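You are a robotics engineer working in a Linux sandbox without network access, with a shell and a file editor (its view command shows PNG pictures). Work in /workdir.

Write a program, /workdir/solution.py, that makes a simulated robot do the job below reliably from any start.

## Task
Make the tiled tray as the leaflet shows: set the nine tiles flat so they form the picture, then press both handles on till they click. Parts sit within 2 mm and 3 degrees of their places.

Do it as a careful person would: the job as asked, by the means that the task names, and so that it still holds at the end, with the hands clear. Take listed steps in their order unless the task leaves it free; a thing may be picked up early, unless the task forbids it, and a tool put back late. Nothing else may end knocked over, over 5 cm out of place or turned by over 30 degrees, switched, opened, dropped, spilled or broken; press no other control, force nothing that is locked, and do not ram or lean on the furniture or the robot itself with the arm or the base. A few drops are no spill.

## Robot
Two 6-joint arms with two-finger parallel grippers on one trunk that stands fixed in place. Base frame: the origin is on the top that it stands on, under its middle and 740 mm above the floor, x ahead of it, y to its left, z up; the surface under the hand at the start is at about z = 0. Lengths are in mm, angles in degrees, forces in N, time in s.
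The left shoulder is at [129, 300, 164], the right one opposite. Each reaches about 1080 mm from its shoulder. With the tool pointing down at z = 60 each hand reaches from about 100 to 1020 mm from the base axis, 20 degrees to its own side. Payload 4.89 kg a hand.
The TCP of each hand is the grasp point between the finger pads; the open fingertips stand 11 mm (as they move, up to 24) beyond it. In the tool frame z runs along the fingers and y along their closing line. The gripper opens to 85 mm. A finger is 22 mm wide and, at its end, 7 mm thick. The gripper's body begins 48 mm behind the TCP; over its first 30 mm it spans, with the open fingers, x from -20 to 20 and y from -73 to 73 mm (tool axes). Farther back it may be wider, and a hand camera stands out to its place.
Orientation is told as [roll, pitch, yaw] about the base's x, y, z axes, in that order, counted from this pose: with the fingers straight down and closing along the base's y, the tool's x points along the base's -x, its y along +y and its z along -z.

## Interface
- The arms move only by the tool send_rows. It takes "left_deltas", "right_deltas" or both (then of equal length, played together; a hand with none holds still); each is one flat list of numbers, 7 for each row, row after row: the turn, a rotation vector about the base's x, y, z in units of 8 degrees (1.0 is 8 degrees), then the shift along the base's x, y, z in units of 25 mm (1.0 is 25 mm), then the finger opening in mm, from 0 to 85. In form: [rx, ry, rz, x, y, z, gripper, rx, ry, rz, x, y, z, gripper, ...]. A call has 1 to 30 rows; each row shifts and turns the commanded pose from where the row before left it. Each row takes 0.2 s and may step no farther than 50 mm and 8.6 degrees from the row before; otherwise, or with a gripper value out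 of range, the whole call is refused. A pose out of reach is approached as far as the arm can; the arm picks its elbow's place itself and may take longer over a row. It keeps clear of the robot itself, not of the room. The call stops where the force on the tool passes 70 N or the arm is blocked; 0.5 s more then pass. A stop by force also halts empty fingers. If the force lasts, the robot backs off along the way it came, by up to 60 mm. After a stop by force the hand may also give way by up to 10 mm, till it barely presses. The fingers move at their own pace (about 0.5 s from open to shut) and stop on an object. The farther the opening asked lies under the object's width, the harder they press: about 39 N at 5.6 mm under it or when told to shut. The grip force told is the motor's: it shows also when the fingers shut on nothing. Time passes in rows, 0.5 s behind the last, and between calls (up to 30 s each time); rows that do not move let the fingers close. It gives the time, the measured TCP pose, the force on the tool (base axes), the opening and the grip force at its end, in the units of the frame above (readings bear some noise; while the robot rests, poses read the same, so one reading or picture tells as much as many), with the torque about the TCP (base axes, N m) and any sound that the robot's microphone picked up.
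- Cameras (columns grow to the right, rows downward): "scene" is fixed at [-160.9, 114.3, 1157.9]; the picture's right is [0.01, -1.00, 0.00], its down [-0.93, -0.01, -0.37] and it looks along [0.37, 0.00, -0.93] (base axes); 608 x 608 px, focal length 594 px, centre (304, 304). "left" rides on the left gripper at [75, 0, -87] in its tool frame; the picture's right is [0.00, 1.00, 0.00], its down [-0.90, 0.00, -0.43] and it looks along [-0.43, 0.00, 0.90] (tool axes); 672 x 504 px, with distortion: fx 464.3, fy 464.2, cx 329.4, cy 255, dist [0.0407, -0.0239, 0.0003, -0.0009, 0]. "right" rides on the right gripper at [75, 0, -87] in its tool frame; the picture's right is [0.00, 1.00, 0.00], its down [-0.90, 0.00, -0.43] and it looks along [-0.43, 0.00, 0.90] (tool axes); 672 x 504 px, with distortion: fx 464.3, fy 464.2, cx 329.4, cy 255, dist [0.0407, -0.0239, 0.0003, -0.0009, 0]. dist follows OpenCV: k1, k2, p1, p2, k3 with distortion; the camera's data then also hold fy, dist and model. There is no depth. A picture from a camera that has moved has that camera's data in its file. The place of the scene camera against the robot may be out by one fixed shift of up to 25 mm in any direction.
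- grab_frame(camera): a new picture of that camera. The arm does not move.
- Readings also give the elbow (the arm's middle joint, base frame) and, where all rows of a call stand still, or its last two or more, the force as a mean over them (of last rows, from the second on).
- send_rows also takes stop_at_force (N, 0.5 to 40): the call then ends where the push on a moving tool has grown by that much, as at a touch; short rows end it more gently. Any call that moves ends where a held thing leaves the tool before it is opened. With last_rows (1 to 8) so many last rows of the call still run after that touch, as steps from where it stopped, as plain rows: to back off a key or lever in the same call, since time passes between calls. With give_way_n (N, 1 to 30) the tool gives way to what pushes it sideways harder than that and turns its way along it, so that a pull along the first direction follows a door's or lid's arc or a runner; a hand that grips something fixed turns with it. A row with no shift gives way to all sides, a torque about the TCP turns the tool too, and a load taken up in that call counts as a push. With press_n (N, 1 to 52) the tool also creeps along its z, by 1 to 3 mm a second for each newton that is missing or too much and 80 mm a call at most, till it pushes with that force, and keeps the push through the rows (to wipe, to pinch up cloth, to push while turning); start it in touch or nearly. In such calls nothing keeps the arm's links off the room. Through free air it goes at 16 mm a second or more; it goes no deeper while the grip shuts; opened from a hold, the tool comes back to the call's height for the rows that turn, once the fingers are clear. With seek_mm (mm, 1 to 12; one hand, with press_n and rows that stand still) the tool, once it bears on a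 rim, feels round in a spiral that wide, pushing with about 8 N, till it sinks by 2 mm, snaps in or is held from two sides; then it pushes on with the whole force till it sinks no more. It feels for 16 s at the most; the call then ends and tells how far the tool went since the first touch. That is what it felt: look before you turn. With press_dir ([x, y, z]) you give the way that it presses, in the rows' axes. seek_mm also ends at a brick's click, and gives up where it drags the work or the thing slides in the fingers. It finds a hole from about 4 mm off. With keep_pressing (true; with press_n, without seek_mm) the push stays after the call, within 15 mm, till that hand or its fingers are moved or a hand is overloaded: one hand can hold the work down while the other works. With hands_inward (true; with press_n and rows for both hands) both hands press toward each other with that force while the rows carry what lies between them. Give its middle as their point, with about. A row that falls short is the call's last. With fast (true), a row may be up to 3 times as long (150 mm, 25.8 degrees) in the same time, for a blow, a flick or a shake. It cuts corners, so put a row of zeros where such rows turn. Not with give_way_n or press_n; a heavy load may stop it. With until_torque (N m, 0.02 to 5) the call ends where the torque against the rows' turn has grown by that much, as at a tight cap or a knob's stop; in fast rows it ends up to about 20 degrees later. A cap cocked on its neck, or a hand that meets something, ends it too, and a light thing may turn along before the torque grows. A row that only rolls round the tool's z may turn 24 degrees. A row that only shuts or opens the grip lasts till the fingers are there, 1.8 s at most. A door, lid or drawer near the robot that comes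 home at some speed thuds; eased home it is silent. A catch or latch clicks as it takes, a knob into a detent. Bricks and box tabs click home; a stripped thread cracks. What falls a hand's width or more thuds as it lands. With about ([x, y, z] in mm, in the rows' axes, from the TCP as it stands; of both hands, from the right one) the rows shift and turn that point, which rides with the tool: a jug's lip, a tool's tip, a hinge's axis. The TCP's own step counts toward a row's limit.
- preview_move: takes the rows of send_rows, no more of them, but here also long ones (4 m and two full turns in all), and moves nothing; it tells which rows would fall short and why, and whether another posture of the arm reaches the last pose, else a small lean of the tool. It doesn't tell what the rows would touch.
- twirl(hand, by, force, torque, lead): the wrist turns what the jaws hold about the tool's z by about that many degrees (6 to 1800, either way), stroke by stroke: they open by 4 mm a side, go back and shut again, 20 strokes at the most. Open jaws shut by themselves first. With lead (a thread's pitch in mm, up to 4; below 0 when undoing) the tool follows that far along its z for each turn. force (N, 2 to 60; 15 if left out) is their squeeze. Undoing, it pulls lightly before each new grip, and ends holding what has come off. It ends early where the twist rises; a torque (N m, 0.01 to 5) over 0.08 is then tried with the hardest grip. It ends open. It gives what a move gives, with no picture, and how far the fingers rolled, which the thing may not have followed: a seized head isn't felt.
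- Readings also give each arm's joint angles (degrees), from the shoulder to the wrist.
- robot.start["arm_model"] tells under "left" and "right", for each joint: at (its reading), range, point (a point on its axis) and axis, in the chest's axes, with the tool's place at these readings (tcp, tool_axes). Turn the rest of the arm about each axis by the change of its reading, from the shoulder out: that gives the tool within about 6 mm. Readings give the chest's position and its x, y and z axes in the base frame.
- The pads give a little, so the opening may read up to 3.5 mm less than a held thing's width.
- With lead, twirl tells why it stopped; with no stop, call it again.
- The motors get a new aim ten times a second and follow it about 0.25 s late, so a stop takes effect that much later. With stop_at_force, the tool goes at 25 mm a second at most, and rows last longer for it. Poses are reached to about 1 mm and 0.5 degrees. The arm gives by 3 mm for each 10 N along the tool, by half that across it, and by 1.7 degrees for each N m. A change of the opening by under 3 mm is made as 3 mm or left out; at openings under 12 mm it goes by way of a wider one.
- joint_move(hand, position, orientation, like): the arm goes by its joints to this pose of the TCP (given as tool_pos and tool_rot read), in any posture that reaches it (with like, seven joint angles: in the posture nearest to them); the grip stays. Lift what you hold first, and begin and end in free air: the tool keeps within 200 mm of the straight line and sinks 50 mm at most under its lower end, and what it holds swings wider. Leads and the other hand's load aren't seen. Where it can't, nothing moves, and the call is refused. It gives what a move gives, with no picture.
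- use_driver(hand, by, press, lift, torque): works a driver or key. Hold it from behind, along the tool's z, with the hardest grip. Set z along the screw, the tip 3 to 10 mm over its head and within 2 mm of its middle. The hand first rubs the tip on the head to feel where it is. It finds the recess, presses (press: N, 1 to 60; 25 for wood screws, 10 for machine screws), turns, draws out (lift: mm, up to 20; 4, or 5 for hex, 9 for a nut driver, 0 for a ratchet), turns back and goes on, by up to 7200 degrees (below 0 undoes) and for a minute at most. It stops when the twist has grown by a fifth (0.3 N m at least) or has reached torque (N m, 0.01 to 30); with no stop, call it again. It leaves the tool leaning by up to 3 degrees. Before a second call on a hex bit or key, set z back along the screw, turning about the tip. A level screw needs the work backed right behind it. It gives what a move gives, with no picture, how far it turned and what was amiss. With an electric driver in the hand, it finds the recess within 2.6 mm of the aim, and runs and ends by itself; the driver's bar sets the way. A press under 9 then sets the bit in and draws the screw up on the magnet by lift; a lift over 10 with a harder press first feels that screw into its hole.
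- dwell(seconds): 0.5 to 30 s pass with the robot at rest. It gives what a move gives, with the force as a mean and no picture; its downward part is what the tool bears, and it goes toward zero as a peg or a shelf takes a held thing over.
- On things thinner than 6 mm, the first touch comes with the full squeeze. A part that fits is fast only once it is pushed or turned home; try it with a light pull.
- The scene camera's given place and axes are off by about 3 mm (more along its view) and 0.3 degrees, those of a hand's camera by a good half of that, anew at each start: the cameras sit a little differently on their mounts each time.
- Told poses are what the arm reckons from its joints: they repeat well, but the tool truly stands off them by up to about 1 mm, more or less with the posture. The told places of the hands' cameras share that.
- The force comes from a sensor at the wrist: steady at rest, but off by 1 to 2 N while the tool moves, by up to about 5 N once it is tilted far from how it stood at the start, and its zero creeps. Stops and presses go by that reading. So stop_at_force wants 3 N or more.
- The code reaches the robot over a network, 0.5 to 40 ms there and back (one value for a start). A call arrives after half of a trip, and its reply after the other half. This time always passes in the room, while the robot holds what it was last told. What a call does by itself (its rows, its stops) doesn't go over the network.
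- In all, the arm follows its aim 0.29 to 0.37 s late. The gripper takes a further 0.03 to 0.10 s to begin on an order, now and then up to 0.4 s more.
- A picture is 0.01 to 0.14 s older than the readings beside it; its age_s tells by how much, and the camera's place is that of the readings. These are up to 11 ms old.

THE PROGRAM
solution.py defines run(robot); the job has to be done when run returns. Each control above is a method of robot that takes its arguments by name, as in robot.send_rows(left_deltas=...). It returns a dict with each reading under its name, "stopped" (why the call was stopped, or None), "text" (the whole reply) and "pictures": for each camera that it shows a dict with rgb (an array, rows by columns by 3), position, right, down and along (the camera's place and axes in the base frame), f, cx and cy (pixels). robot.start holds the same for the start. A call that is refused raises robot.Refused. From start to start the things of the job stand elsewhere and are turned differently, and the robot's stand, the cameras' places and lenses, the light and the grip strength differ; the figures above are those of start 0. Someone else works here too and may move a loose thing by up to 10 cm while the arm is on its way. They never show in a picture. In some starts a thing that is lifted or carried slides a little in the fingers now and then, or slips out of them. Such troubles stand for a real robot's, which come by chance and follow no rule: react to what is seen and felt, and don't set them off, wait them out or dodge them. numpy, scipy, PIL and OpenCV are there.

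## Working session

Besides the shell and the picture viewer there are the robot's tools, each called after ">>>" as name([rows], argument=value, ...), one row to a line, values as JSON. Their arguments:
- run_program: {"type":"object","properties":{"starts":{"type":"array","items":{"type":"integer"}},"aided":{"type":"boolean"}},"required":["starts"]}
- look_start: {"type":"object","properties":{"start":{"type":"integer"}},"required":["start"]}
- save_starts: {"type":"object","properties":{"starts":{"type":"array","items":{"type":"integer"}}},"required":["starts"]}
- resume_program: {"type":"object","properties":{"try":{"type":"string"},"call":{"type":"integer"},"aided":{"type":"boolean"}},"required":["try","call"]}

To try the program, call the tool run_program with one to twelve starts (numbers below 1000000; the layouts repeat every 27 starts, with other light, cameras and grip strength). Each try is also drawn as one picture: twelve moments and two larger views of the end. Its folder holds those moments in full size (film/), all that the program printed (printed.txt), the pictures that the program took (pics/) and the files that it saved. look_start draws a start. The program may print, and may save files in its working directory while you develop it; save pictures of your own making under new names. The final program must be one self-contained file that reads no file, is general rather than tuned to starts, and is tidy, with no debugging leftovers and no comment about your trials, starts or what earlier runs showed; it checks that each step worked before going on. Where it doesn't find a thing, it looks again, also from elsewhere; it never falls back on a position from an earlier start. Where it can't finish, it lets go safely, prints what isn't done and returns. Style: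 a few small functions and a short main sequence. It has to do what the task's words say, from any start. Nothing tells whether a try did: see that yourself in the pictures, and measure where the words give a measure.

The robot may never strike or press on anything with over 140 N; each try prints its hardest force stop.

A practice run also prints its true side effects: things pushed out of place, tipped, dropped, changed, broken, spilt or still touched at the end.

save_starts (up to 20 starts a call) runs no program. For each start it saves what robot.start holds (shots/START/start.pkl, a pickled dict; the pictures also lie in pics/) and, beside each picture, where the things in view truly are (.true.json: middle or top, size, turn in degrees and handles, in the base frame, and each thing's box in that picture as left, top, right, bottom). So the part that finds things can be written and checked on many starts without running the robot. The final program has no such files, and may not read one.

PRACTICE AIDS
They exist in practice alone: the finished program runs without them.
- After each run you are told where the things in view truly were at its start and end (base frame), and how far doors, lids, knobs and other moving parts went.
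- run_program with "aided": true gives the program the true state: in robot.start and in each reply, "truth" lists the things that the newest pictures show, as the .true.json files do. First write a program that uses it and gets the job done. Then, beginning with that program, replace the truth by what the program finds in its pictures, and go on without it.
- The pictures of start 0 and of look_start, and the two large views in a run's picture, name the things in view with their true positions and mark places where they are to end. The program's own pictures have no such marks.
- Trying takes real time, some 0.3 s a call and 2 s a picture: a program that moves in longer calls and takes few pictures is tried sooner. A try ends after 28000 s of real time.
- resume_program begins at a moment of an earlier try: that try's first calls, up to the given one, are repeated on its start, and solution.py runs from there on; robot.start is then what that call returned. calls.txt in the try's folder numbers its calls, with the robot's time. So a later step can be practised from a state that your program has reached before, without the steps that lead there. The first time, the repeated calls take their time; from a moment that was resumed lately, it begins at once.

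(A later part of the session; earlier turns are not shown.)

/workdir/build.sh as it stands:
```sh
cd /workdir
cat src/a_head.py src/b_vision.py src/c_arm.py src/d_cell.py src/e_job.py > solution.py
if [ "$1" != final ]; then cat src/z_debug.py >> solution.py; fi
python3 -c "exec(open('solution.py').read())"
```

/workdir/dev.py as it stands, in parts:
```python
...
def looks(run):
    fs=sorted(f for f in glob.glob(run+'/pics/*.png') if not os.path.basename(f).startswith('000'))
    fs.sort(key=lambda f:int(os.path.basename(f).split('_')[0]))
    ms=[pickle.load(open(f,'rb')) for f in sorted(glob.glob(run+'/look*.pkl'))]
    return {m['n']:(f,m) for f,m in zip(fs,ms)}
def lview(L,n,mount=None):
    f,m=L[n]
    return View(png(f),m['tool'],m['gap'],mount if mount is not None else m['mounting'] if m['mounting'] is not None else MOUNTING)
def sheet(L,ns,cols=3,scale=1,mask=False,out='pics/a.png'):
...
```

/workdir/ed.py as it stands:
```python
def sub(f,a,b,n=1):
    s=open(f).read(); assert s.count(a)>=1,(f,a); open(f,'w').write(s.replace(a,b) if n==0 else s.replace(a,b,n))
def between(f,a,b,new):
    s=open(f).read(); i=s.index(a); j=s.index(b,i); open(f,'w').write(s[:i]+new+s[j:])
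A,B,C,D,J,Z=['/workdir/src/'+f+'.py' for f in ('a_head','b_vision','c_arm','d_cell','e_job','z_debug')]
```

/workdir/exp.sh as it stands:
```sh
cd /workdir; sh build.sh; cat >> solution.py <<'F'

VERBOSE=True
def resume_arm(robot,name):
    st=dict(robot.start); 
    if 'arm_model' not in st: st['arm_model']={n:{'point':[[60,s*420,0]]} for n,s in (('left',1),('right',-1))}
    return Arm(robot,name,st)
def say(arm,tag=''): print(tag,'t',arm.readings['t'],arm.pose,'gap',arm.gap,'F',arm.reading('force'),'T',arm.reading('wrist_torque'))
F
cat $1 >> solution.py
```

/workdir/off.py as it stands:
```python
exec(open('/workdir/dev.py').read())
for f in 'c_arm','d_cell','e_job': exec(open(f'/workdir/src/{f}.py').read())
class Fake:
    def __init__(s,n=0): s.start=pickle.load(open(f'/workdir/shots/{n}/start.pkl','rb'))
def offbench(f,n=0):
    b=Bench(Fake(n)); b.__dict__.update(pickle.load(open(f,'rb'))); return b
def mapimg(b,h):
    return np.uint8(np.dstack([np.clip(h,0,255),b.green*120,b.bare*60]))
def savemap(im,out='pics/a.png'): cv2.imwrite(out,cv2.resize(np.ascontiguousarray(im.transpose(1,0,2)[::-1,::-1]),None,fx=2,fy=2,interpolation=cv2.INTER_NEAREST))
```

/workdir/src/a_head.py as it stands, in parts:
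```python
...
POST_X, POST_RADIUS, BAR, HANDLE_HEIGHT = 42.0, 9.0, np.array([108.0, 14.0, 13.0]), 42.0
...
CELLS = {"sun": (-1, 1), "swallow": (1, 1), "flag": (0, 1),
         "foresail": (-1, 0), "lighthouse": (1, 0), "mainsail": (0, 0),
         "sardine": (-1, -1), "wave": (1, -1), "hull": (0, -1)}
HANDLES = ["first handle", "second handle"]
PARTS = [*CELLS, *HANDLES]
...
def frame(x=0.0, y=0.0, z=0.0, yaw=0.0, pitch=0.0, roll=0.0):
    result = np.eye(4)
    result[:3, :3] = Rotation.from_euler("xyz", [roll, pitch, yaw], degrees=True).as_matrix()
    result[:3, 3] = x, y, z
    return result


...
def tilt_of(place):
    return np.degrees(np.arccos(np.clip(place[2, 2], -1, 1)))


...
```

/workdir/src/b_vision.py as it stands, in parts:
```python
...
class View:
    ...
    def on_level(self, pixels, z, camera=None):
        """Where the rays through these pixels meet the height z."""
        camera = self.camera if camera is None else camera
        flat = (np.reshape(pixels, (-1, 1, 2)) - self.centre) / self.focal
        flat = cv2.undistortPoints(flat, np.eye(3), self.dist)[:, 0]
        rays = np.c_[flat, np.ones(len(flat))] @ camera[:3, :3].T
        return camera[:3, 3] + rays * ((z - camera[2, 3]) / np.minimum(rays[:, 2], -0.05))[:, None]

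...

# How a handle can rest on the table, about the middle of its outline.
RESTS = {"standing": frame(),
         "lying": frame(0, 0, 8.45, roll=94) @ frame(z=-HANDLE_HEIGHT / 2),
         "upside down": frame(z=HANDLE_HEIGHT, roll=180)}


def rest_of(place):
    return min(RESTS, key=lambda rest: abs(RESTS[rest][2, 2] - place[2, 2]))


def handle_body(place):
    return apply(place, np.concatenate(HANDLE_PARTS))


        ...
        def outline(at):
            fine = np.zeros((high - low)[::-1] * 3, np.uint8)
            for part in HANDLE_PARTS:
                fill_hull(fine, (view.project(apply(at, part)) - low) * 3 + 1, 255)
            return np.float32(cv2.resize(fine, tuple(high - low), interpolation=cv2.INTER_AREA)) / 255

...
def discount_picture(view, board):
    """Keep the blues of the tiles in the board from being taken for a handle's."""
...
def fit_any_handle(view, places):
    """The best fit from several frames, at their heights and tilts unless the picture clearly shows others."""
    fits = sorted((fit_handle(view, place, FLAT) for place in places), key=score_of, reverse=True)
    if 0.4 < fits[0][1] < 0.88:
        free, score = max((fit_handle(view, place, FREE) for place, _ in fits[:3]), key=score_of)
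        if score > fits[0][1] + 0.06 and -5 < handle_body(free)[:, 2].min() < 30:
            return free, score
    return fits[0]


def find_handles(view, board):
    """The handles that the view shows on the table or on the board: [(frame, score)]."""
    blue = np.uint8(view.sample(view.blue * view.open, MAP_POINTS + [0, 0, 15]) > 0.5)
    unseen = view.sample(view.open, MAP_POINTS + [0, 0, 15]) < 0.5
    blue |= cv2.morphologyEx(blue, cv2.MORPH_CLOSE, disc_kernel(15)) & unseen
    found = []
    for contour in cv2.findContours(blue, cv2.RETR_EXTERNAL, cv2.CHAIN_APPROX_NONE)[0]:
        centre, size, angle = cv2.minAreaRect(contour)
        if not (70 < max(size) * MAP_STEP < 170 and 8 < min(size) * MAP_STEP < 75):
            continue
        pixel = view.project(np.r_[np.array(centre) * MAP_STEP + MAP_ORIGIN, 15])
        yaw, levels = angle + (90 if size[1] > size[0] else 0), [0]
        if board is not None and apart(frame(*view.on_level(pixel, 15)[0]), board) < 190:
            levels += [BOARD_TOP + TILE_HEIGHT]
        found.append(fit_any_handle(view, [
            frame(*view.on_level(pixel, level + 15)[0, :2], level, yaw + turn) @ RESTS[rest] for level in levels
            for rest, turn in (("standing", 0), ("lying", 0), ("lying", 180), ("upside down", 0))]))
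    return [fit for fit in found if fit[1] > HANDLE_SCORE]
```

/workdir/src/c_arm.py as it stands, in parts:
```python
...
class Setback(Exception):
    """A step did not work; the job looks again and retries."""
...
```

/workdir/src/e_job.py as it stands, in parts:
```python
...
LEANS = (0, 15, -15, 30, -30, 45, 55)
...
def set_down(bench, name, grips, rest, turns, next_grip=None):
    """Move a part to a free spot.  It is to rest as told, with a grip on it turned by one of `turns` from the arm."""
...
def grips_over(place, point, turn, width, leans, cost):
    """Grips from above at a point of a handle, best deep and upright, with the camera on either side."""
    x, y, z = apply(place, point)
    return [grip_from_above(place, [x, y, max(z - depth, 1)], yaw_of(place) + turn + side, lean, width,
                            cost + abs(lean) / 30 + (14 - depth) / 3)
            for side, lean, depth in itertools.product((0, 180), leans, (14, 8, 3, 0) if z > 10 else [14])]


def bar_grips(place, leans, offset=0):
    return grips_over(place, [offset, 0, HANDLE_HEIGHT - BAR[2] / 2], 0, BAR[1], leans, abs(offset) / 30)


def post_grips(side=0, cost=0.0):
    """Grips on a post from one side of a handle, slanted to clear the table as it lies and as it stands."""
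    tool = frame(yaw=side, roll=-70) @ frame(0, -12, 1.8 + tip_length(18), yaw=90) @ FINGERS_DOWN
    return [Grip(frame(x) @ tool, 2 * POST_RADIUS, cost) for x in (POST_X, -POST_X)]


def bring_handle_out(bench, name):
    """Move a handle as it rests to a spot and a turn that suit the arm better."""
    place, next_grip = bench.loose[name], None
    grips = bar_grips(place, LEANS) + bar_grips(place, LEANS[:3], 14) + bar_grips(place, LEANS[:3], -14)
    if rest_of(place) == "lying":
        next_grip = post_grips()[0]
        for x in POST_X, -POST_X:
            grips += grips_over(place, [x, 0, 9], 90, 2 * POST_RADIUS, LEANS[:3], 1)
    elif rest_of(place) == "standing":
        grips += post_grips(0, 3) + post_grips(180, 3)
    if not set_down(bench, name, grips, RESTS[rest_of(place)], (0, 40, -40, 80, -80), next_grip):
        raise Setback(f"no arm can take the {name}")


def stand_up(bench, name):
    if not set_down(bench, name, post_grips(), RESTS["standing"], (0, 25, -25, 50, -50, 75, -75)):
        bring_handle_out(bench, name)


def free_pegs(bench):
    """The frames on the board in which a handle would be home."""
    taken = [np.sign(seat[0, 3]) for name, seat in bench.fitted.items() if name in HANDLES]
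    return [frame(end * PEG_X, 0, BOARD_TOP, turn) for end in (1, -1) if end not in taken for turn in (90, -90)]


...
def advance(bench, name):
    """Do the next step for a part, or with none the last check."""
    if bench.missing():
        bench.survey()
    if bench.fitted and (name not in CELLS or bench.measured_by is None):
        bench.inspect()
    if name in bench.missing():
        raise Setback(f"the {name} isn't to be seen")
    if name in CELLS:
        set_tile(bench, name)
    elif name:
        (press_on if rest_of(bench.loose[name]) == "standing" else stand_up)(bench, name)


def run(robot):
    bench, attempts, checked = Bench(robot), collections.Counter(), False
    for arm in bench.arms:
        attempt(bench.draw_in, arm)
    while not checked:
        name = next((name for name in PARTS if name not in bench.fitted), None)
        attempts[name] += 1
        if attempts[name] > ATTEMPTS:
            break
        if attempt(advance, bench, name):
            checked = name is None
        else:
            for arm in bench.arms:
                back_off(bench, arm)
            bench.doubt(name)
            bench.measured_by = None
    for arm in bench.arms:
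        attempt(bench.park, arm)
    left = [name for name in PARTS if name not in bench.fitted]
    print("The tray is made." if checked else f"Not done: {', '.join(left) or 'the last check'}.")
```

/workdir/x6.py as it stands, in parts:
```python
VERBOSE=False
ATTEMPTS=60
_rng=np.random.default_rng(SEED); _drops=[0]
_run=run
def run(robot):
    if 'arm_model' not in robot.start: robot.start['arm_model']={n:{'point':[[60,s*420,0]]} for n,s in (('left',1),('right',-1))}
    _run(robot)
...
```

>>> resume_program(try="030_start108", call=342)

```text
start 108: the program ran to its end; ended at 1206 s after 486 calls; force stops 0; side effects: none; picture: runs/032_start108/film.png
truly, at the start (base frame, mm): oak board middle [337.0, -23.0, 12.0], turned 179.0 degrees; sun tile middle [260.0, -336.0, 5.0], turned -121.0 degrees; flag tile middle [441.0, 246.0, 5.0], turned 43.0 degrees; swallow tile middle [313.0, 134.0, 5.0], turned 76.0 degrees; foresail tile middle [122.0, -108.0, 5.0], turned 29.0 degrees; mainsail tile middle [147.0, 169.0, 5.0], turned 3.0 degrees; lighthouse tile middle [157.0, 70.0, 5.0], turned -75.0 degrees; sardine tile middle [277.0, -188.0, 5.0], turned 95.0 degrees; hull tile middle [264.0, -478.0, 5.0], turned -86.0 degrees; tray handle middle [322.0, 303.0, 8.0], turned -66.0 degrees; tray handle middle [172.0, -326.0, 8.0], turned -1.0 degrees; grout box middle [692.0, 457.0, 85.0], turned -86.0 degrees; leaflet middle [605.0, -83.0, 133.0], turned -81.0 degrees
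truly, at the end (base frame, mm): oak board middle [337.0, -23.0, 12.0], turned 179.0 degrees; sun tile middle [390.0, -78.0, 19.0], turned 179.0 degrees; flag tile middle [336.0, -77.0, 19.0], turned 179.0 degrees; swallow tile middle [282.0, -77.0, 19.0], turned 179.0 degrees; foresail tile middle [390.0, -25.0, 19.0], turned 179.0 degrees; mainsail tile middle [337.0, -23.0, 19.0], turned 179.0 degrees; lighthouse tile middle [283.0, -22.0, 19.0], turned 179.0 degrees; sardine tile middle [392.0, 30.0, 19.0], turned 179.0 degrees; hull tile middle [338.0, 31.0, 19.0], turned 179.0 degrees; wave tile middle [283.0, 32.0, 19.0], turned 179.0 degrees; tray handle middle [322.0, 303.0, 8.0], turned -66.0 degrees; tray handle middle [195.0, -17.0, 16.0], turned 173.0 degrees
.17  39.4   94.58   0.     0.1 ] look 20
Setback: slipped out
Setback: DROP 2 [110.66   0.28  39.4   87.66   0.1    0.1 ] look 30
Setback: slipped out
Setback: no arm can take the first handle
Setback: no arm can take the first handle
Setback: no arm can take the first handle
Setback: no arm can take the first handle
Setback: no arm can take the first handle
Setback: no arm can take the first handle
Setback: no arm can take the first handle
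Setback: no arm can take the first handle
Setback: no arm can take the first handle
Setback: no arm can take the first handle
Setback: no arm can take the first handle
Setback: no arm can take the first handle
Setback: no arm can take the first handle
Setback: no arm can take the first handle
Setback: no arm can take the first handle
Setback: no arm can take the first handle
Setback: no arm can take the first handle
Setback: no arm can take the first handle
Setback: no arm can take the first handle
Setback: no arm can take the first handle
Setback: no arm can take the first handle
Setback: no arm can take the first handle
Setback: no arm can take the first handle
Setback: no arm can take the first handle
Setback: no arm can take the first handle
Setback: no arm can take the first handle
Setback: no arm can take the first handle
Setback: no arm can take the first handle
Setback: no arm can take the first handle
Setback: no arm can take the first handle
Setback: no arm can take the first handle
Setback: no arm can take the first handle
Setback: no arm can take the first handle
Setback: no arm can take the first handle
Setback: no arm can take the first handle
Setback: no arm can take the first handle
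Setback: no arm can take the first handle
Setback: no arm can take the first handle
Setback: no arm can take the first handle
Setback: no arm can take the first handle
Setback: no arm can take the first handle
Setback: no arm can take the first handle
Setback: no arm can take the first handle
Setback: no arm can take the first handle
Setback: no arm can take the first handle
Setback: no arm can take the first handle
Setback: no arm can take the first handle
Setback: no arm can take the first handle
Setback: no arm can take the first handle
Setback: no arm can take the first handle
Setback: no arm can take the first handle
Setback: no arm can take the first handle
Setback: no arm can take the first handle
Setback: no arm can take the first handle
Setback: no arm can take the first handle
Not done: first handle, second handle.
```

```bash
cd /workdir && grep -vE "fit (sun|swa|flag|fore|light|main|sard|wave|hull)" runs/032_start108/log.txt | sed -n 14,70p | cut -c1-200; cat > t22.py <<'E'
exec(open('/workdir/off.py').read())
L=looks('runs/032_start108')
sheet(L,[21,23,31,32],cols=2)
E
python3 t22.py
```

```text
   sardine [392.85  29.43  10.   179.12   0.     0.  ]
   hull [338.73  31.56  22.15 178.49  -2.77   1.08]
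   wave [280.3   31.37  10.   178.79   0.     0.  ]
   second handle [314.04 322.95   9.91  23.82   0.    94.  ]
assumed fitted ['sun', 'swallow', 'flag', 'foresail', 'lighthouse', 'mainsail', 'sardine', 'wave', 'hull']
calibrated left [-0.09 -0.01 -2.76 -0.17 -0.1   0.06] board [336.51 -23.13   0.   178.99   0.     0.  ]
  board by left [336.52 -22.73   0.   179.01   0.     0.  ] look 15
plan first handle: left pick [ 173.34 -287.17   28.6   178.78  -24.  ] put [  88.78  -98.31   20.1  -143.37   70.  ] previews 19 looks 15 t 599.1 cpu 38
    fit first handle look 16 [ 3.14 -0.03 -0.46 -0.02  0.32 -0.  ] 0.96
  SHARE [np.float32(0.96), np.float32(0.83), np.float32(0.71)]
  picked first handle gap 17.9 dz [ 0.   -0.82 -0.26]
  board by left [336.43 -22.91   0.   179.02   0.     0.  ] look 18
plan first handle: left pick [ 130.   -120.     45.46  -53.37    0.  ] put [229.44 -21.08  59.46  89.02   0.  ] previews 24 looks 18 t 630.1 cpu 39
    fit first handle look 19 [ 0.53  0.16  0.   -0.26  0.    0.  ] 0.98
  SHARE [np.float32(0.97), np.float32(0.98), np.float32(0.98)]
  picked first handle gap 14.1 dz [-0.25  0.    0.64]
Setback: DROP 1 [110.62  -4.17  39.4   94.58   0.     0.1 ] look 20
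Setback: slipped out
    handles look 21 [(array([210.76, -20.78,  27.24, -95.84,   0.07, 120.7 ]), 0.95)]
survey: looks 21 board [336.43 -22.91   0.   179.02   0.     0.  ] missing []
   second handle [314.04 322.95   9.91  23.82   0.    94.  ]
   first handle [210.76 -20.78  27.24 -95.84   0.07 120.7 ]
  board by left [336.67 -23.14   0.   179.01   0.     0.  ] look 22
plan first handle: none previews 29 looks 22 t 662.2 cpu 41
plan first handle: left pick [198.79 -61.77  43.59  -5.84  -0.  ] put [142.93  74.69  28.05 -11.06  26.7 ] previews 31 looks 22 t 662.2 cpu 46
    fit first handle look 23 [ 0.14  0.07  0.11  0.05 -0.08  0.  ] 0.89
  SHARE [np.float32(0.9), np.float32(0.83), np.float32(0.76)]
  picked first handle gap 17.9 dz [ 0.   -0.25 -0.05]
  board by left [336.68 -22.99   0.   179.04   0.     0.  ] look 25
plan first handle: left pick [121.42  78.88  28.6  -11.09 -24.  ] put [231.46 128.76  20.1   37.25  70.  ] previews 36 looks 25 t 688.2 cpu 48
    fit first handle look 26 [ 0.29 -0.02 -0.31  0.01 -0.21 -0.  ] 0.97
  SHARE [np.float32(0.89), np.float32(0.77), np.float32(0.66)]
  picked first handle gap 17.9 dz [ 0.   -1.14 -0.53]
  board by left [336.43 -22.85   0.   179.04   0.     0.  ] look 28
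plan first handle: left pick [190.   150.    45.46 -52.75   0.  ] put [229.45 -21.05  59.46 -90.96   0.  ] previews 41 looks 28 t 717.3 cpu 49
    fit first handle look 29 [ 0.16 -0.08  0.   -0.08  0.    0.  ] 0.98
  SHARE [np.float32(0.96), np.float32(0.97), np.float32(0.98)]
  picked first handle gap 14.1 dz [0.06 0.   0.14]
Setback: DROP 2 [110.66   0.28  39.4   87.66   0.1    0.1 ] look 30
Setback: slipped out
    handles look 31 [(array([210.87, -18.93,  28.41, -96.89,   0.97, 123.99]), 0.95)]
survey: looks 31 board [336.43 -22.85   0.   179.04   0.     0.  ] missing []
   second handle [314.04 322.95   9.91  23.82   0.    94.  ]
   first handle [210.87 -18.93  28.41 -96.89   0.97 123.99]
  board by left [336.72 -23.41   0.   179.03   0.     0.  ] look 32
plan first handle: none previews 46 looks 32 t 743.7 cpu 51
plan first handle: none previews 46 looks 32 t 743.7 cpu 55
Setback: no arm can take the first handle
    handles look 33 [(array([210.71, -18.19,  29.26, -96.87,  -1.04, 126.05]), 0.94)]
survey: looks 33 board [336.72 -23.41   0.   179.03   0.     0.  ] missing []
   second handle [314.04 322.95   9.91  23.82   0.    94.  ]
   first handle [210.71 -18.19  29.26 -96.87  -1.04 126.05]
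  board by left [336.63 -22.76   0.   179.01   0.     0.  ] look 34
plan first handle: none previews 48 looks 34 t 753.7 cpu 57
plan first handle: none previews 48 looks 34 t 753.7 cpu 57
Setback: no arm can take the first handle
    handles look 35 [(array([210.86, -18.61,  27.86, -96.9 ,   0.26, 125.27]), 0.95)]
```

View /workdir/pics/a.png

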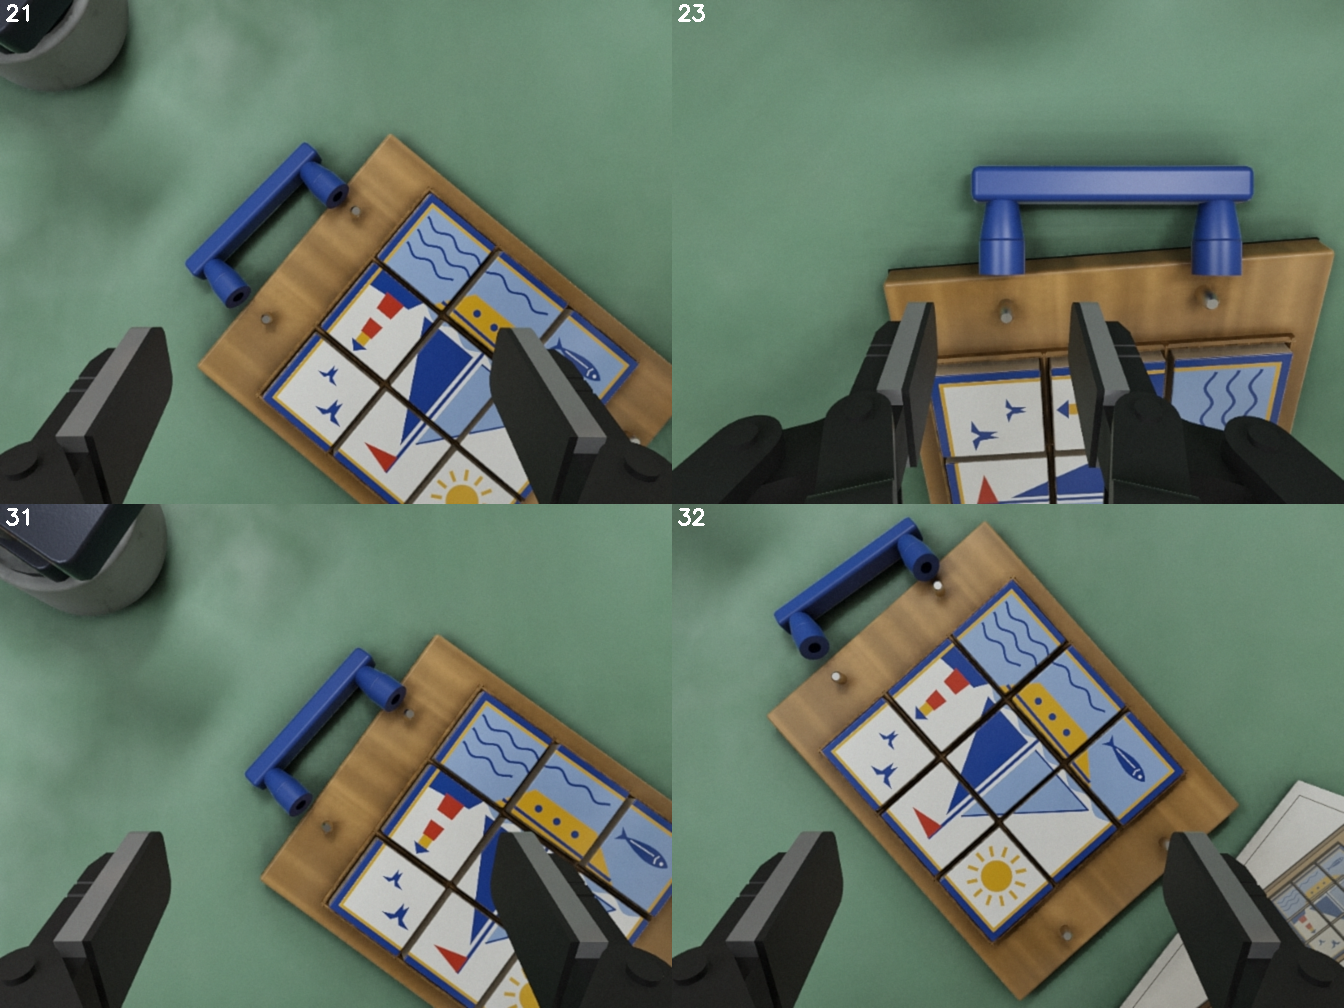

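```bash
cd /workdir && cat > /tmp/e.py <<'E'
exec(open('/workdir/ed.py').read())
between(B,"# How a handle can rest","def handle_body",'''# How a handle can rest on the table, about the middle of its outline.
STANDING, LYING = frame(), frame(0, 0, 8.45, roll=94) @ frame(z=-HANDLE_HEIGHT / 2)
RESTS = [STANDING, LYING, frame(yaw=180) @ LYING, frame(z=HANDLE_HEIGHT, roll=180)]


def stands(place):
    return tilt_of(place) < 35


''')
sub(B,"""            return free, score
    return fits[0]""","""            return free @ frame(yaw=180 * (free[2, 1] < 0)), score
    return fits[0]""")
between(B,"        found.append(fit_any_handle(view, [","    return [fit for fit in found","""        places = [frame(*view.on_level(pixel, level + 15)[0, :2], level, yaw) @ rest for level in levels for rest in RESTS]
        found.append(fit_any_handle(view, places))
""")
between(J,"def bring_handle_out(","def free_pegs(",'''def bring_handle_out(bench, name):
    """Move a handle to a spot and a turn that suit the arm better."""
    place = bench.loose[name]
    grips = bar_grips(place, LEANS) + bar_grips(place, LEANS[:3], 14) + bar_grips(place, LEANS[:3], -14)
    if stands(place):
        rest, next_grip = STANDING, None
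        grips += post_grips(0, 3) + post_grips(180, 3)
    else:
        rest, next_grip = LYING, post_grips()[0]
        for x in POST_X, -POST_X:
            grips += grips_over(place, [x, 0, 9], 90, 2 * POST_RADIUS, LEANS[:5], 1)
    if not set_down(bench, name, grips, rest, (0, 40, -40, 80, -80), next_grip):
        raise Setback(f"no arm can take the {name}")


def stand_up(bench, name):
    if not set_down(bench, name, post_grips(), STANDING, (0, 25, -25, 50, -50, 75, -75)):
        bring_handle_out(bench, name)


''')
sub(J,'rest_of(bench.loose[name]) == "standing"','stands(bench.loose[name])')
sub(J,"""def run(robot):""",'''def next_part(bench, attempts):
    """The tiles come first, then the handles; a part that keeps failing waits for the others of its kind."""
    for names in CELLS, HANDLES:
        left = [name for name in names if name not in bench.fitted]
        if left:
            return min(left, key=lambda name: attempts[name] // 5)
    return None


def run(robot):''')
sub(J,"name = next((name for name in PARTS if name not in bench.fitted), None)","name = next_part(bench, attempts)")
E
python3 /tmp/e.py; grep -n "rest_of\|RESTS\[" src/*.py; (echo "SEED=2; DROPS=10"; cat x6.py) > /tmp/x.py; sed -i 's/^ATTEMPTS=60/ATTEMPTS=25/' /tmp/x.py x6.py; sh exp.sh /tmp/x.py
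```

```text
(no output)
```

>>> resume_program(try="030_start108", call=342)

```text
start 108: the program ran to its end; ended at 7144 s after 3441 calls; force stops 0; side effects: none; picture: runs/033_start108/film.png
truly, at the start (base frame, mm): oak board middle [337.0, -23.0, 12.0], turned 179.0 degrees; sun tile middle [260.0, -336.0, 5.0], turned -121.0 degrees; flag tile middle [441.0, 246.0, 5.0], turned 43.0 degrees; swallow tile middle [313.0, 134.0, 5.0], turned 76.0 degrees; foresail tile middle [122.0, -108.0, 5.0], turned 29.0 degrees; mainsail tile middle [147.0, 169.0, 5.0], turned 3.0 degrees; lighthouse tile middle [157.0, 70.0, 5.0], turned -75.0 degrees; sardine tile middle [277.0, -188.0, 5.0], turned 95.0 degrees; hull tile middle [264.0, -478.0, 5.0], turned -86.0 degrees; tray handle middle [322.0, 303.0, 8.0], turned -66.0 degrees; tray handle middle [172.0, -326.0, 8.0], turned -1.0 degrees; grout box middle [692.0, 457.0, 85.0], turned -86.0 degrees; leaflet middle [605.0, -83.0, 133.0], turned -81.0 degrees
truly, at the end (base frame, mm): oak board middle [337.0, -23.0, 12.0], turned 179.0 degrees; sun tile middle [390.0, -78.0, 19.0], turned 179.0 degrees; flag tile middle [336.0, -77.0, 19.0], turned 179.0 degrees; swallow tile middle [282.0, -77.0, 19.0], turned 179.0 degrees; foresail tile middle [390.0, -25.0, 19.0], turned 179.0 degrees; mainsail tile middle [337.0, -23.0, 19.0], turned 179.0 degrees; lighthouse tile middle [283.0, -22.0, 19.0], turned 179.0 degrees; sardine tile middle [392.0, 30.0, 19.0], turned 179.0 degrees; hull tile middle [338.0, 31.0, 19.0], turned 179.0 degrees; wave tile middle [283.0, 32.0, 19.0], turned 179.0 degrees; tray handle middle [304.0, -4.0, 32.0], turned -13.0 degrees; tray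 handle middle [370.0, 18.0, 32.0], turned 141.0 degrees
Setback: DROP 1 [-59.54 -40.04  56.    57.48  -0.2    0.1 ] look 20
Setback: slipped out
Setback: the first handle isn't where it was
Setback: the first handle isn't to be seen
Setback: the first handle isn't to be seen
Setback: DROP 2 [103.49  -6.2   39.5   93.7    0.1    0.1 ] look 112
Setback: slipped out
Setback: the second handle isn't where it was
Setback: the second handle isn't where it was
Setback: DROP 3 [ 45.23 -21.95  43.4   77.97  -0.2    0.1 ] look 122
Setback: slipped out
Setback: the first handle isn't where it was
Setback: the first handle isn't to be seen
Setback: the first handle isn't to be seen
Setback: no arm can take the first handle
Setback: the first handle isn't to be seen
Setback: no arm can take the second handle
Setback: no arm can take the second handle
Setback: out of place: lighthouse
Setback: the lighthouse isn't to be seen
Setback: the lighthouse isn't to be seen
Setback: the lighthouse isn't to be seen
Setback: the lighthouse isn't to be seen
Setback: the lighthouse isn't to be seen
Setback: the lighthouse isn't to be seen
Setback: the lighthouse isn't to be seen
Setback: the lighthouse isn't to be seen
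Setback: the lighthouse isn't to be seen
Setback: the lighthouse isn't to be seen
Setback: the lighthouse isn't to be seen
Setback: the lighthouse isn't to be seen
Setback: the lighthouse isn't to be seen
Setback: the lighthouse isn't to be seen
Setback: the lighthouse isn't to be seen
Setback: the lighthouse isn't to be seen
Setback: the lighthouse isn't to be seen
Setback: the lighthouse isn't to be seen
Setback: the lighthouse isn't to be seen
Setback: the lighthouse isn't to be seen
Setback: the lighthouse isn't to be seen
Setback: the lighthouse isn't to be seen
Setback: the lighthouse isn't to be seen
Setback: the lighthouse isn't to be seen
Setback: the lighthouse isn't to be seen
Not done: lighthouse, first handle, second handle.
```

```bash
cd /workdir; grep -vE "fit (sun|swa|flag|fore|light|main|sard|wave|hull)" runs/033_start108/log.txt | sed -n 26,130p | grep -vE "^   (sun|swa|flag|fore|light|main|sard|wave|hull)" | cut -c1-200; cat > t22.py <<'E'
exec(open('/workdir/off.py').read())
L=looks('runs/033_start108')
sheet(L,[21,22,23,24,25,26],cols=3,scale=.8)
E
python3 t22.py
```

```text
plan first handle: left pick [ 130.   -120.     45.46  -53.37    0.  ] put [229.78 -21.51  59.46  89.12   0.  ] previews 24 looks 18 t 631.2 cpu 39
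    fit first handle look 19 [-0.95  6.64  0.   -0.93  0.    0.  ] 0.98
  SHARE [np.float32(0.97), np.float32(0.98), np.float32(0.98)]
  picked first handle gap 14.1 dz [-0.3   0.   -0.36]
Setback: DROP 1 [-59.54 -40.04  56.    57.48  -0.2    0.1 ] look 20
Setback: slipped out
    handles look 30 [(array([314.12, 319.54,  21.39,  23.81,  -0.02, 113.77]), 0.93)]
    handles look 31 [(array([311.2 , 323.1 ,   9.91,  24.15,   0.  ,  94.  ]), 0.94)]
    handles look 32 [(array([312.65, 323.93,   9.91,  23.91,   0.  ,  94.  ]), 0.9), (array([ 388.03,    4.77,   33.91, -127.03,    0.  ,   94.  ]), 0.82)]
survey: looks 32 board [336.77 -23.15   0.   179.12   0.     0.  ] missing []
   second handle [311.2  323.1    9.91  24.15   0.    94.  ]
   first handle [ 388.03    4.77   33.91 -127.03    0.     94.  ]
  board by left [336.62 -23.12   0.   179.1    0.     0.  ] look 33
plan first handle: none previews 42 looks 33 t 737.2 cpu 50
plan first handle: left pick [ 359.76   26.1    52.39 -127.03    0.  ] put [ 326.35  184.78   28.39 -109.31    0.  ] previews 44 looks 33 t 737.2 cpu 52
    fit first handle look 34 None 0.60
Setback: the first handle isn't where it was
    handles look 44 [(array([313.83, 319.49,  17.73,  23.98,   0.88, 110.7 ]), 0.93)]
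    handles look 45 [(array([310.99, 322.59,   9.91,  24.31,   0.  ,  94.  ]), 0.93)]
    handles look 46 [(array([312.16, 323.99,   9.91,  24.07,   0.  ,  94.  ]), 0.9)]
    handles look 49 [(array([311.52, 321.06,   9.91,  24.31,   0.  ,  94.  ]), 0.9)]
    handles look 50 [(array([312.82, 322.63,   9.91,  24.25,   0.  ,  94.  ]), 0.86)]
    handles look 58 [(array([315.67, 321.9 ,   9.91,  24.01,   0.  ,  94.  ]), 0.92)]
survey: looks 60 board [336.62 -23.12   0.   179.1    0.     0.  ] missing ['first handle']
   second handle [310.99 322.59   9.91  24.31   0.    94.  ]
calibrated right [ 0.53  0.91 -2.96 -0.01  0.26  0.14] board [336.78 -23.83   0.   178.86   0.     0.  ]
  board by right [336.49 -23.79   0.   178.86   0.     0.  ] look 67
Setback: the first handle isn't to be seen
    handles look 73 [(array([312.47, 321.83,   9.91,  24.  ,  -0.  ,  94.  ]), 0.87)]
    handles look 74 [(array([310.91, 323.19,   9.91,  24.14,   0.  ,  94.  ]), 0.94)]
    handles look 75 [(array([312.53, 324.01,   9.91,  24.3 ,  -0.  ,  94.  ]), 0.91)]
    handles look 84 [(array([312.48, 322.06,   9.91,  24.04,  -0.  ,  94.  ]), 0.92)]
    handles look 89 [(array([311.82, 321.57,   9.91,  24.11,   0.  ,  94.  ]), 0.91)]
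    handles look 90 [(array([312.17, 322.54,   9.91,  24.32,   0.  ,  94.  ]), 0.86)]
survey: looks 93 board [336.49 -23.79   0.   178.86   0.     0.  ] missing ['first handle']
   second handle [310.91 323.19   9.91  24.14   0.    94.  ]
  board by left [336.38 -23.     0.   179.1    0.     0.  ] look 94
Setback: the first handle isn't to be seen
    handles look 104 [(array([312.57, 321.64,   9.91,  24.1 ,   0.  ,  94.  ]), 0.87)]
    handles look 105 [(array([311.25, 323.6 ,   9.91,  24.23,   0.  ,  94.  ]), 0.93)]
    handles look 106 [(array([312.41, 324.19,   9.91,  23.88,   0.  ,  94.  ]), 0.9), (array([ 388.  ,    5.23,   33.91, -126.87,    0.  ,   94.  ]), 0.81)]
survey: looks 106 board [336.38 -23.     0.   179.1    0.     0.  ] missing []
   second handle [311.25 323.6    9.91  24.23   0.    94.  ]
   first handle [ 388.      5.23   33.91 -126.87    0.     94.  ]
  board by left [336.56 -23.15   0.   179.11   0.     0.  ] look 107
plan second handle: left pick [358.35 321.27  28.6  114.23 -24.  ] put [340.33 204.65  20.1   15.01  70.  ] previews 128 looks 107 t 1171.3 cpu 109
    fit second handle look 108 [ 0.54  0.15  2.14 -0.    0.05 -0.  ] 0.83
  SHARE [np.float32(0.81), np.float32(0.74), np.float32(0.67)]
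  picked second handle gap 17.9 dz [ 0.    0.09 -0.04]
  board by left [336.36 -22.89   0.   179.1    0.     0.  ] look 110
plan second handle: left pick [310.   240.    45.46 -74.99   0.  ] put [229.37 -21.21  59.46 -90.9    0.  ] previews 133 looks 110 t 1202.6 cpu 110
    fit second handle look 111 [ 0.69 -0.53  0.    0.02  0.    0.  ] 0.98
  SHARE [np.float32(0.95), np.float32(0.97), np.float32(0.97)]
  picked second handle gap 14.1 dz [-0.15  0.   -0.56]
Setback: DROP 2 [103.49  -6.2   39.5   93.7    0.1    0.1 ] look 112
Setback: slipped out
    handles look 113 [(array([232.11, -14.08,  33.91,  89.59,   0.  ,  94.  ]), 0.92)]
survey: looks 113 board [336.36 -22.89   0.   179.1    0.     0.  ] missing []
   first handle [ 388.      5.23   33.91 -126.87    0.     94.  ]
   second handle [232.11 -14.08  33.91  89.59   0.    94.  ]
  board by left [336.56 -22.93   0.   179.08   0.     0.  ] look 114
plan second handle: left pick [253.87  27.77  52.6  179.59 -24.  ] put [231.46 128.76  20.1   37.25  70.  ] previews 140 looks 114 t 1229.3 cpu 114
    fit second handle look 115 None 0.66
Setback: the second handle isn't where it was
    handles look 116 [(array([ 387.02,    5.14,   33.91, -127.89,   -0.  ,   94.  ]), 0.8), (array([231.77, -14.36,  33.91,  89.46,   0.  ,  94.  ]), 0.94)]
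survey: looks 116 board [336.56 -22.93   0.   179.08   0.     0.  ] missing []
   first handle [ 387.02    5.14   33.91 -127.89   -0.     94.  ]
   second handle [231.77 -14.36  33.91  89.46   0.    94.  ]
  board by left [336.31 -22.94   0.   179.09   0.     0.  ] look 117
plan second handle: left pick [253.62  27.43  52.6  179.46 -24.  ] put [231.46 128.76  20.1   37.25  70.  ] previews 145 looks 117 t 1248.7 cpu 118
    fit second handle look 118 None 0.66
Setback: the second handle isn't where it was
    handles look 119 [(array([266.66, -13.63,   0.  ,  89.36,   0.  ,   0.  ]), 0.94)]
survey: looks 119 board [336.31 -22.94   0.   179.09   0.     0.  ] missing []
   first handle [ 387.02    5.14   33.91 -127.89   -0.     94.  ]
   second handle [266.66 -13.63   0.    89.36   0.     0.  ]
  board by left [336.67 -22.98   0.   179.13   0.     0.  ] look 120
plan second handle: left pick [266.66 -13.63  51.46 -90.64   0.  ] put [229.69 -21.35  65.46  89.13   0.  ] previews 150 looks 120 t 1268.0 cpu 121
    fit second handle look 121 [-1.63  0.24  0.   -0.14  0.    0.  ] 0.93
  SHARE [np.float32(0.92), np.float32(0.96), np.float32(0.97)]
  picked second handle gap 14.1 dz [ 0.16 -0.    0.34]
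Setback: DROP 3 [ 45.23 -21.95  43.4   77.97  -0.2    0.1 ] look 122
Setback: slipped out
    handles look 134 [(array([ 330.06,  -11.35,   24.24, -102.96,   -3.78,  106.09]), 0.85)]
survey: looks 134 board [336.67 -22.98   0.   179.13   0.     0.  ] missing []
   first handle [ 387.02    5.14   33.91 -127.89   -0.     94.  ]
   second handle [ 330.06  -11.35   24.24 -102.96   -3.78  106.09]
  board by left [336.54 -22.96   0.   179.18   0.     0.  ] look 135
plan first handle: none previews 168 looks 135 t 1380.1 cpu 136
plan first handle: left pick [405.72  43.8   54.29 -37.89   0.  ] put [307.72 223.61  30.29  18.9    0.  ] previews 170 looks 135 t 1380.1 cpu 137
    fit first handle look 136 None 0.75
Setback: the first handle isn't where it was
    handles look 154 [(array([ 337.48,   -3.18,    9.91, -102.39,    0.  ,   94.  ]), 0.86)]
survey: looks 162 board [336.54 -22.96   0.   179.18   0.     0.  ] missing ['first handle']
   second handle [ 337.48   -3.18    9.91 -102.39    0.     94.  ]
  board by right [336.7  -23.73   0.   178.86   0.     0.  ] look 163
Setback: the first handle isn't to be seen
    handles look 171 [(array([ 326.03,   -7.39,   33.91, -101.95,    0.  ,   94.  ]), 0.8)]
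    handles look 188 [(array([ 336.15,   -3.2 ,    9.91, -103.47,    0.  ,   94.  ]), 0.85)]
survey: looks 189 board [336.7  -23.73   0.   178.86   0.     0.  ] missing ['first handle']
   second handle [ 336.15   -3.2     9.91 -103.47    0.     94.  ]
  board by left [336.55 -23.03   0.   179.14   0.     0.  ] look 190
Setback: the first handle isn't to be seen
    handles look 202 [(array([ 329.77,  -11.68,   24.6 , -103.23,   -4.26,  108.48]), 0.86)]
    handles look 206 [(array([-21.12, 227.71,  63.57,  28.91, -48.51, 155.  ]), 0.84)]
```

View /workdir/pics/a.png

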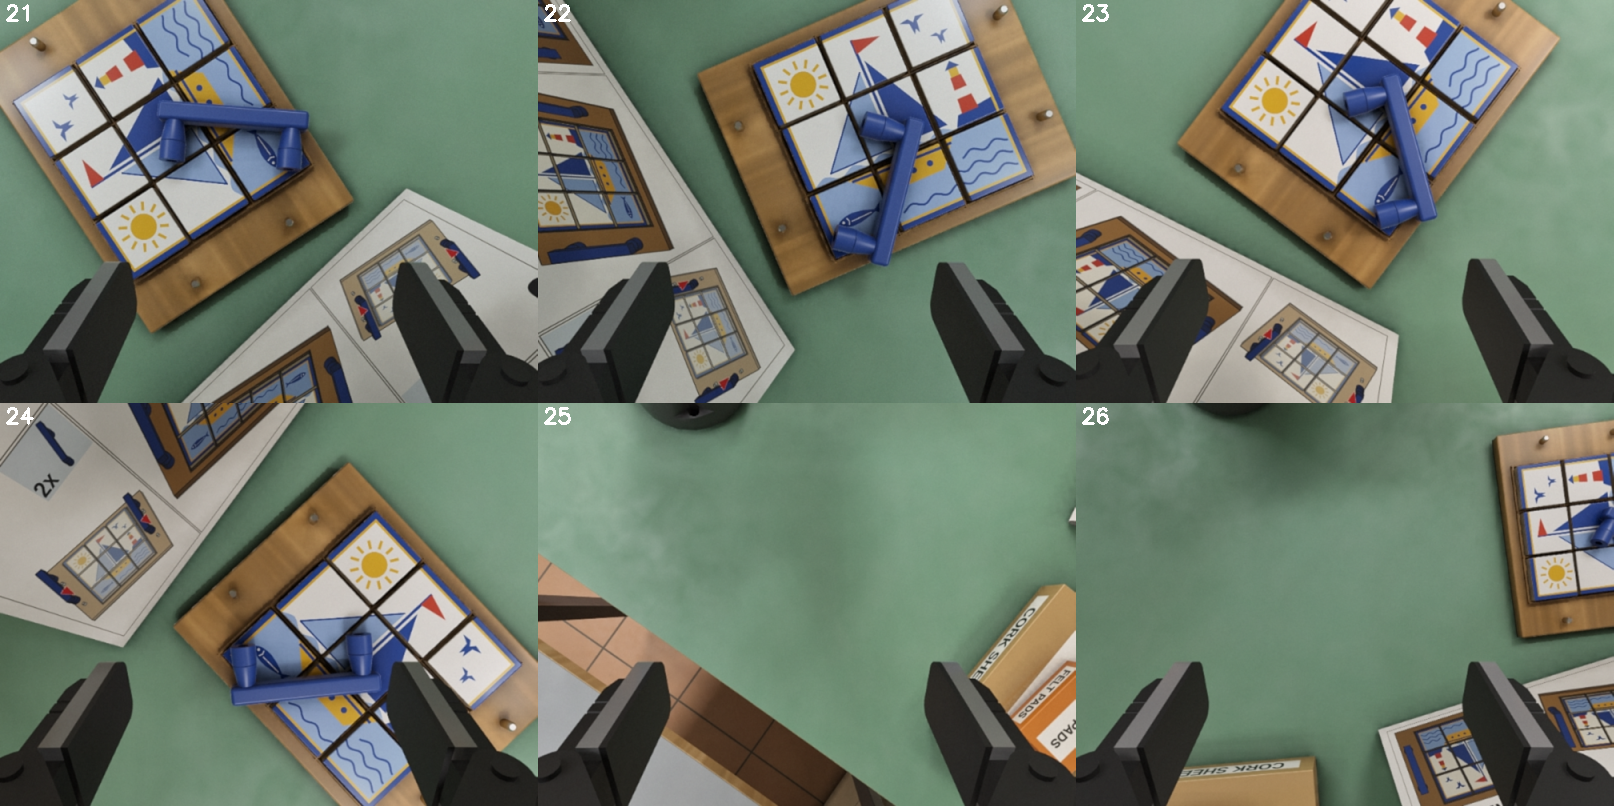

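```bash
cd /workdir && cat > t23.py <<'E'
exec(open('/workdir/off.py').read())
L=looks('runs/033_start108')
board=frame(336.6,-23.1,0,179.1)
ims=[]
for n in [21,24,34,113,115,136]:
    v=lview(L,n); discount_picture(v,board)
    m=np.dstack([v.blue*255,np.clip(v.blueness,0,.6)/.6*255*0+v.blue*255,(1-v.open)*160])
    ims.append(np.hstack([cv2.imread(L[n][0]),np.uint8(np.dstack([np.clip(v.blueness,0,.6)/.6*255]*3)),np.uint8(m)]))
cv2.imwrite('pics/a.png',cv2.resize(np.vstack(ims[:3]),None,fx=.8,fy=.8,interpolation=cv2.INTER_AREA))
cv2.imwrite('pics/b.png',cv2.resize(np.vstack(ims[3:]),None,fx=.8,fy=.8,interpolation=cv2.INTER_AREA))
E
python3 t23.py
```

```text
(no output)
```

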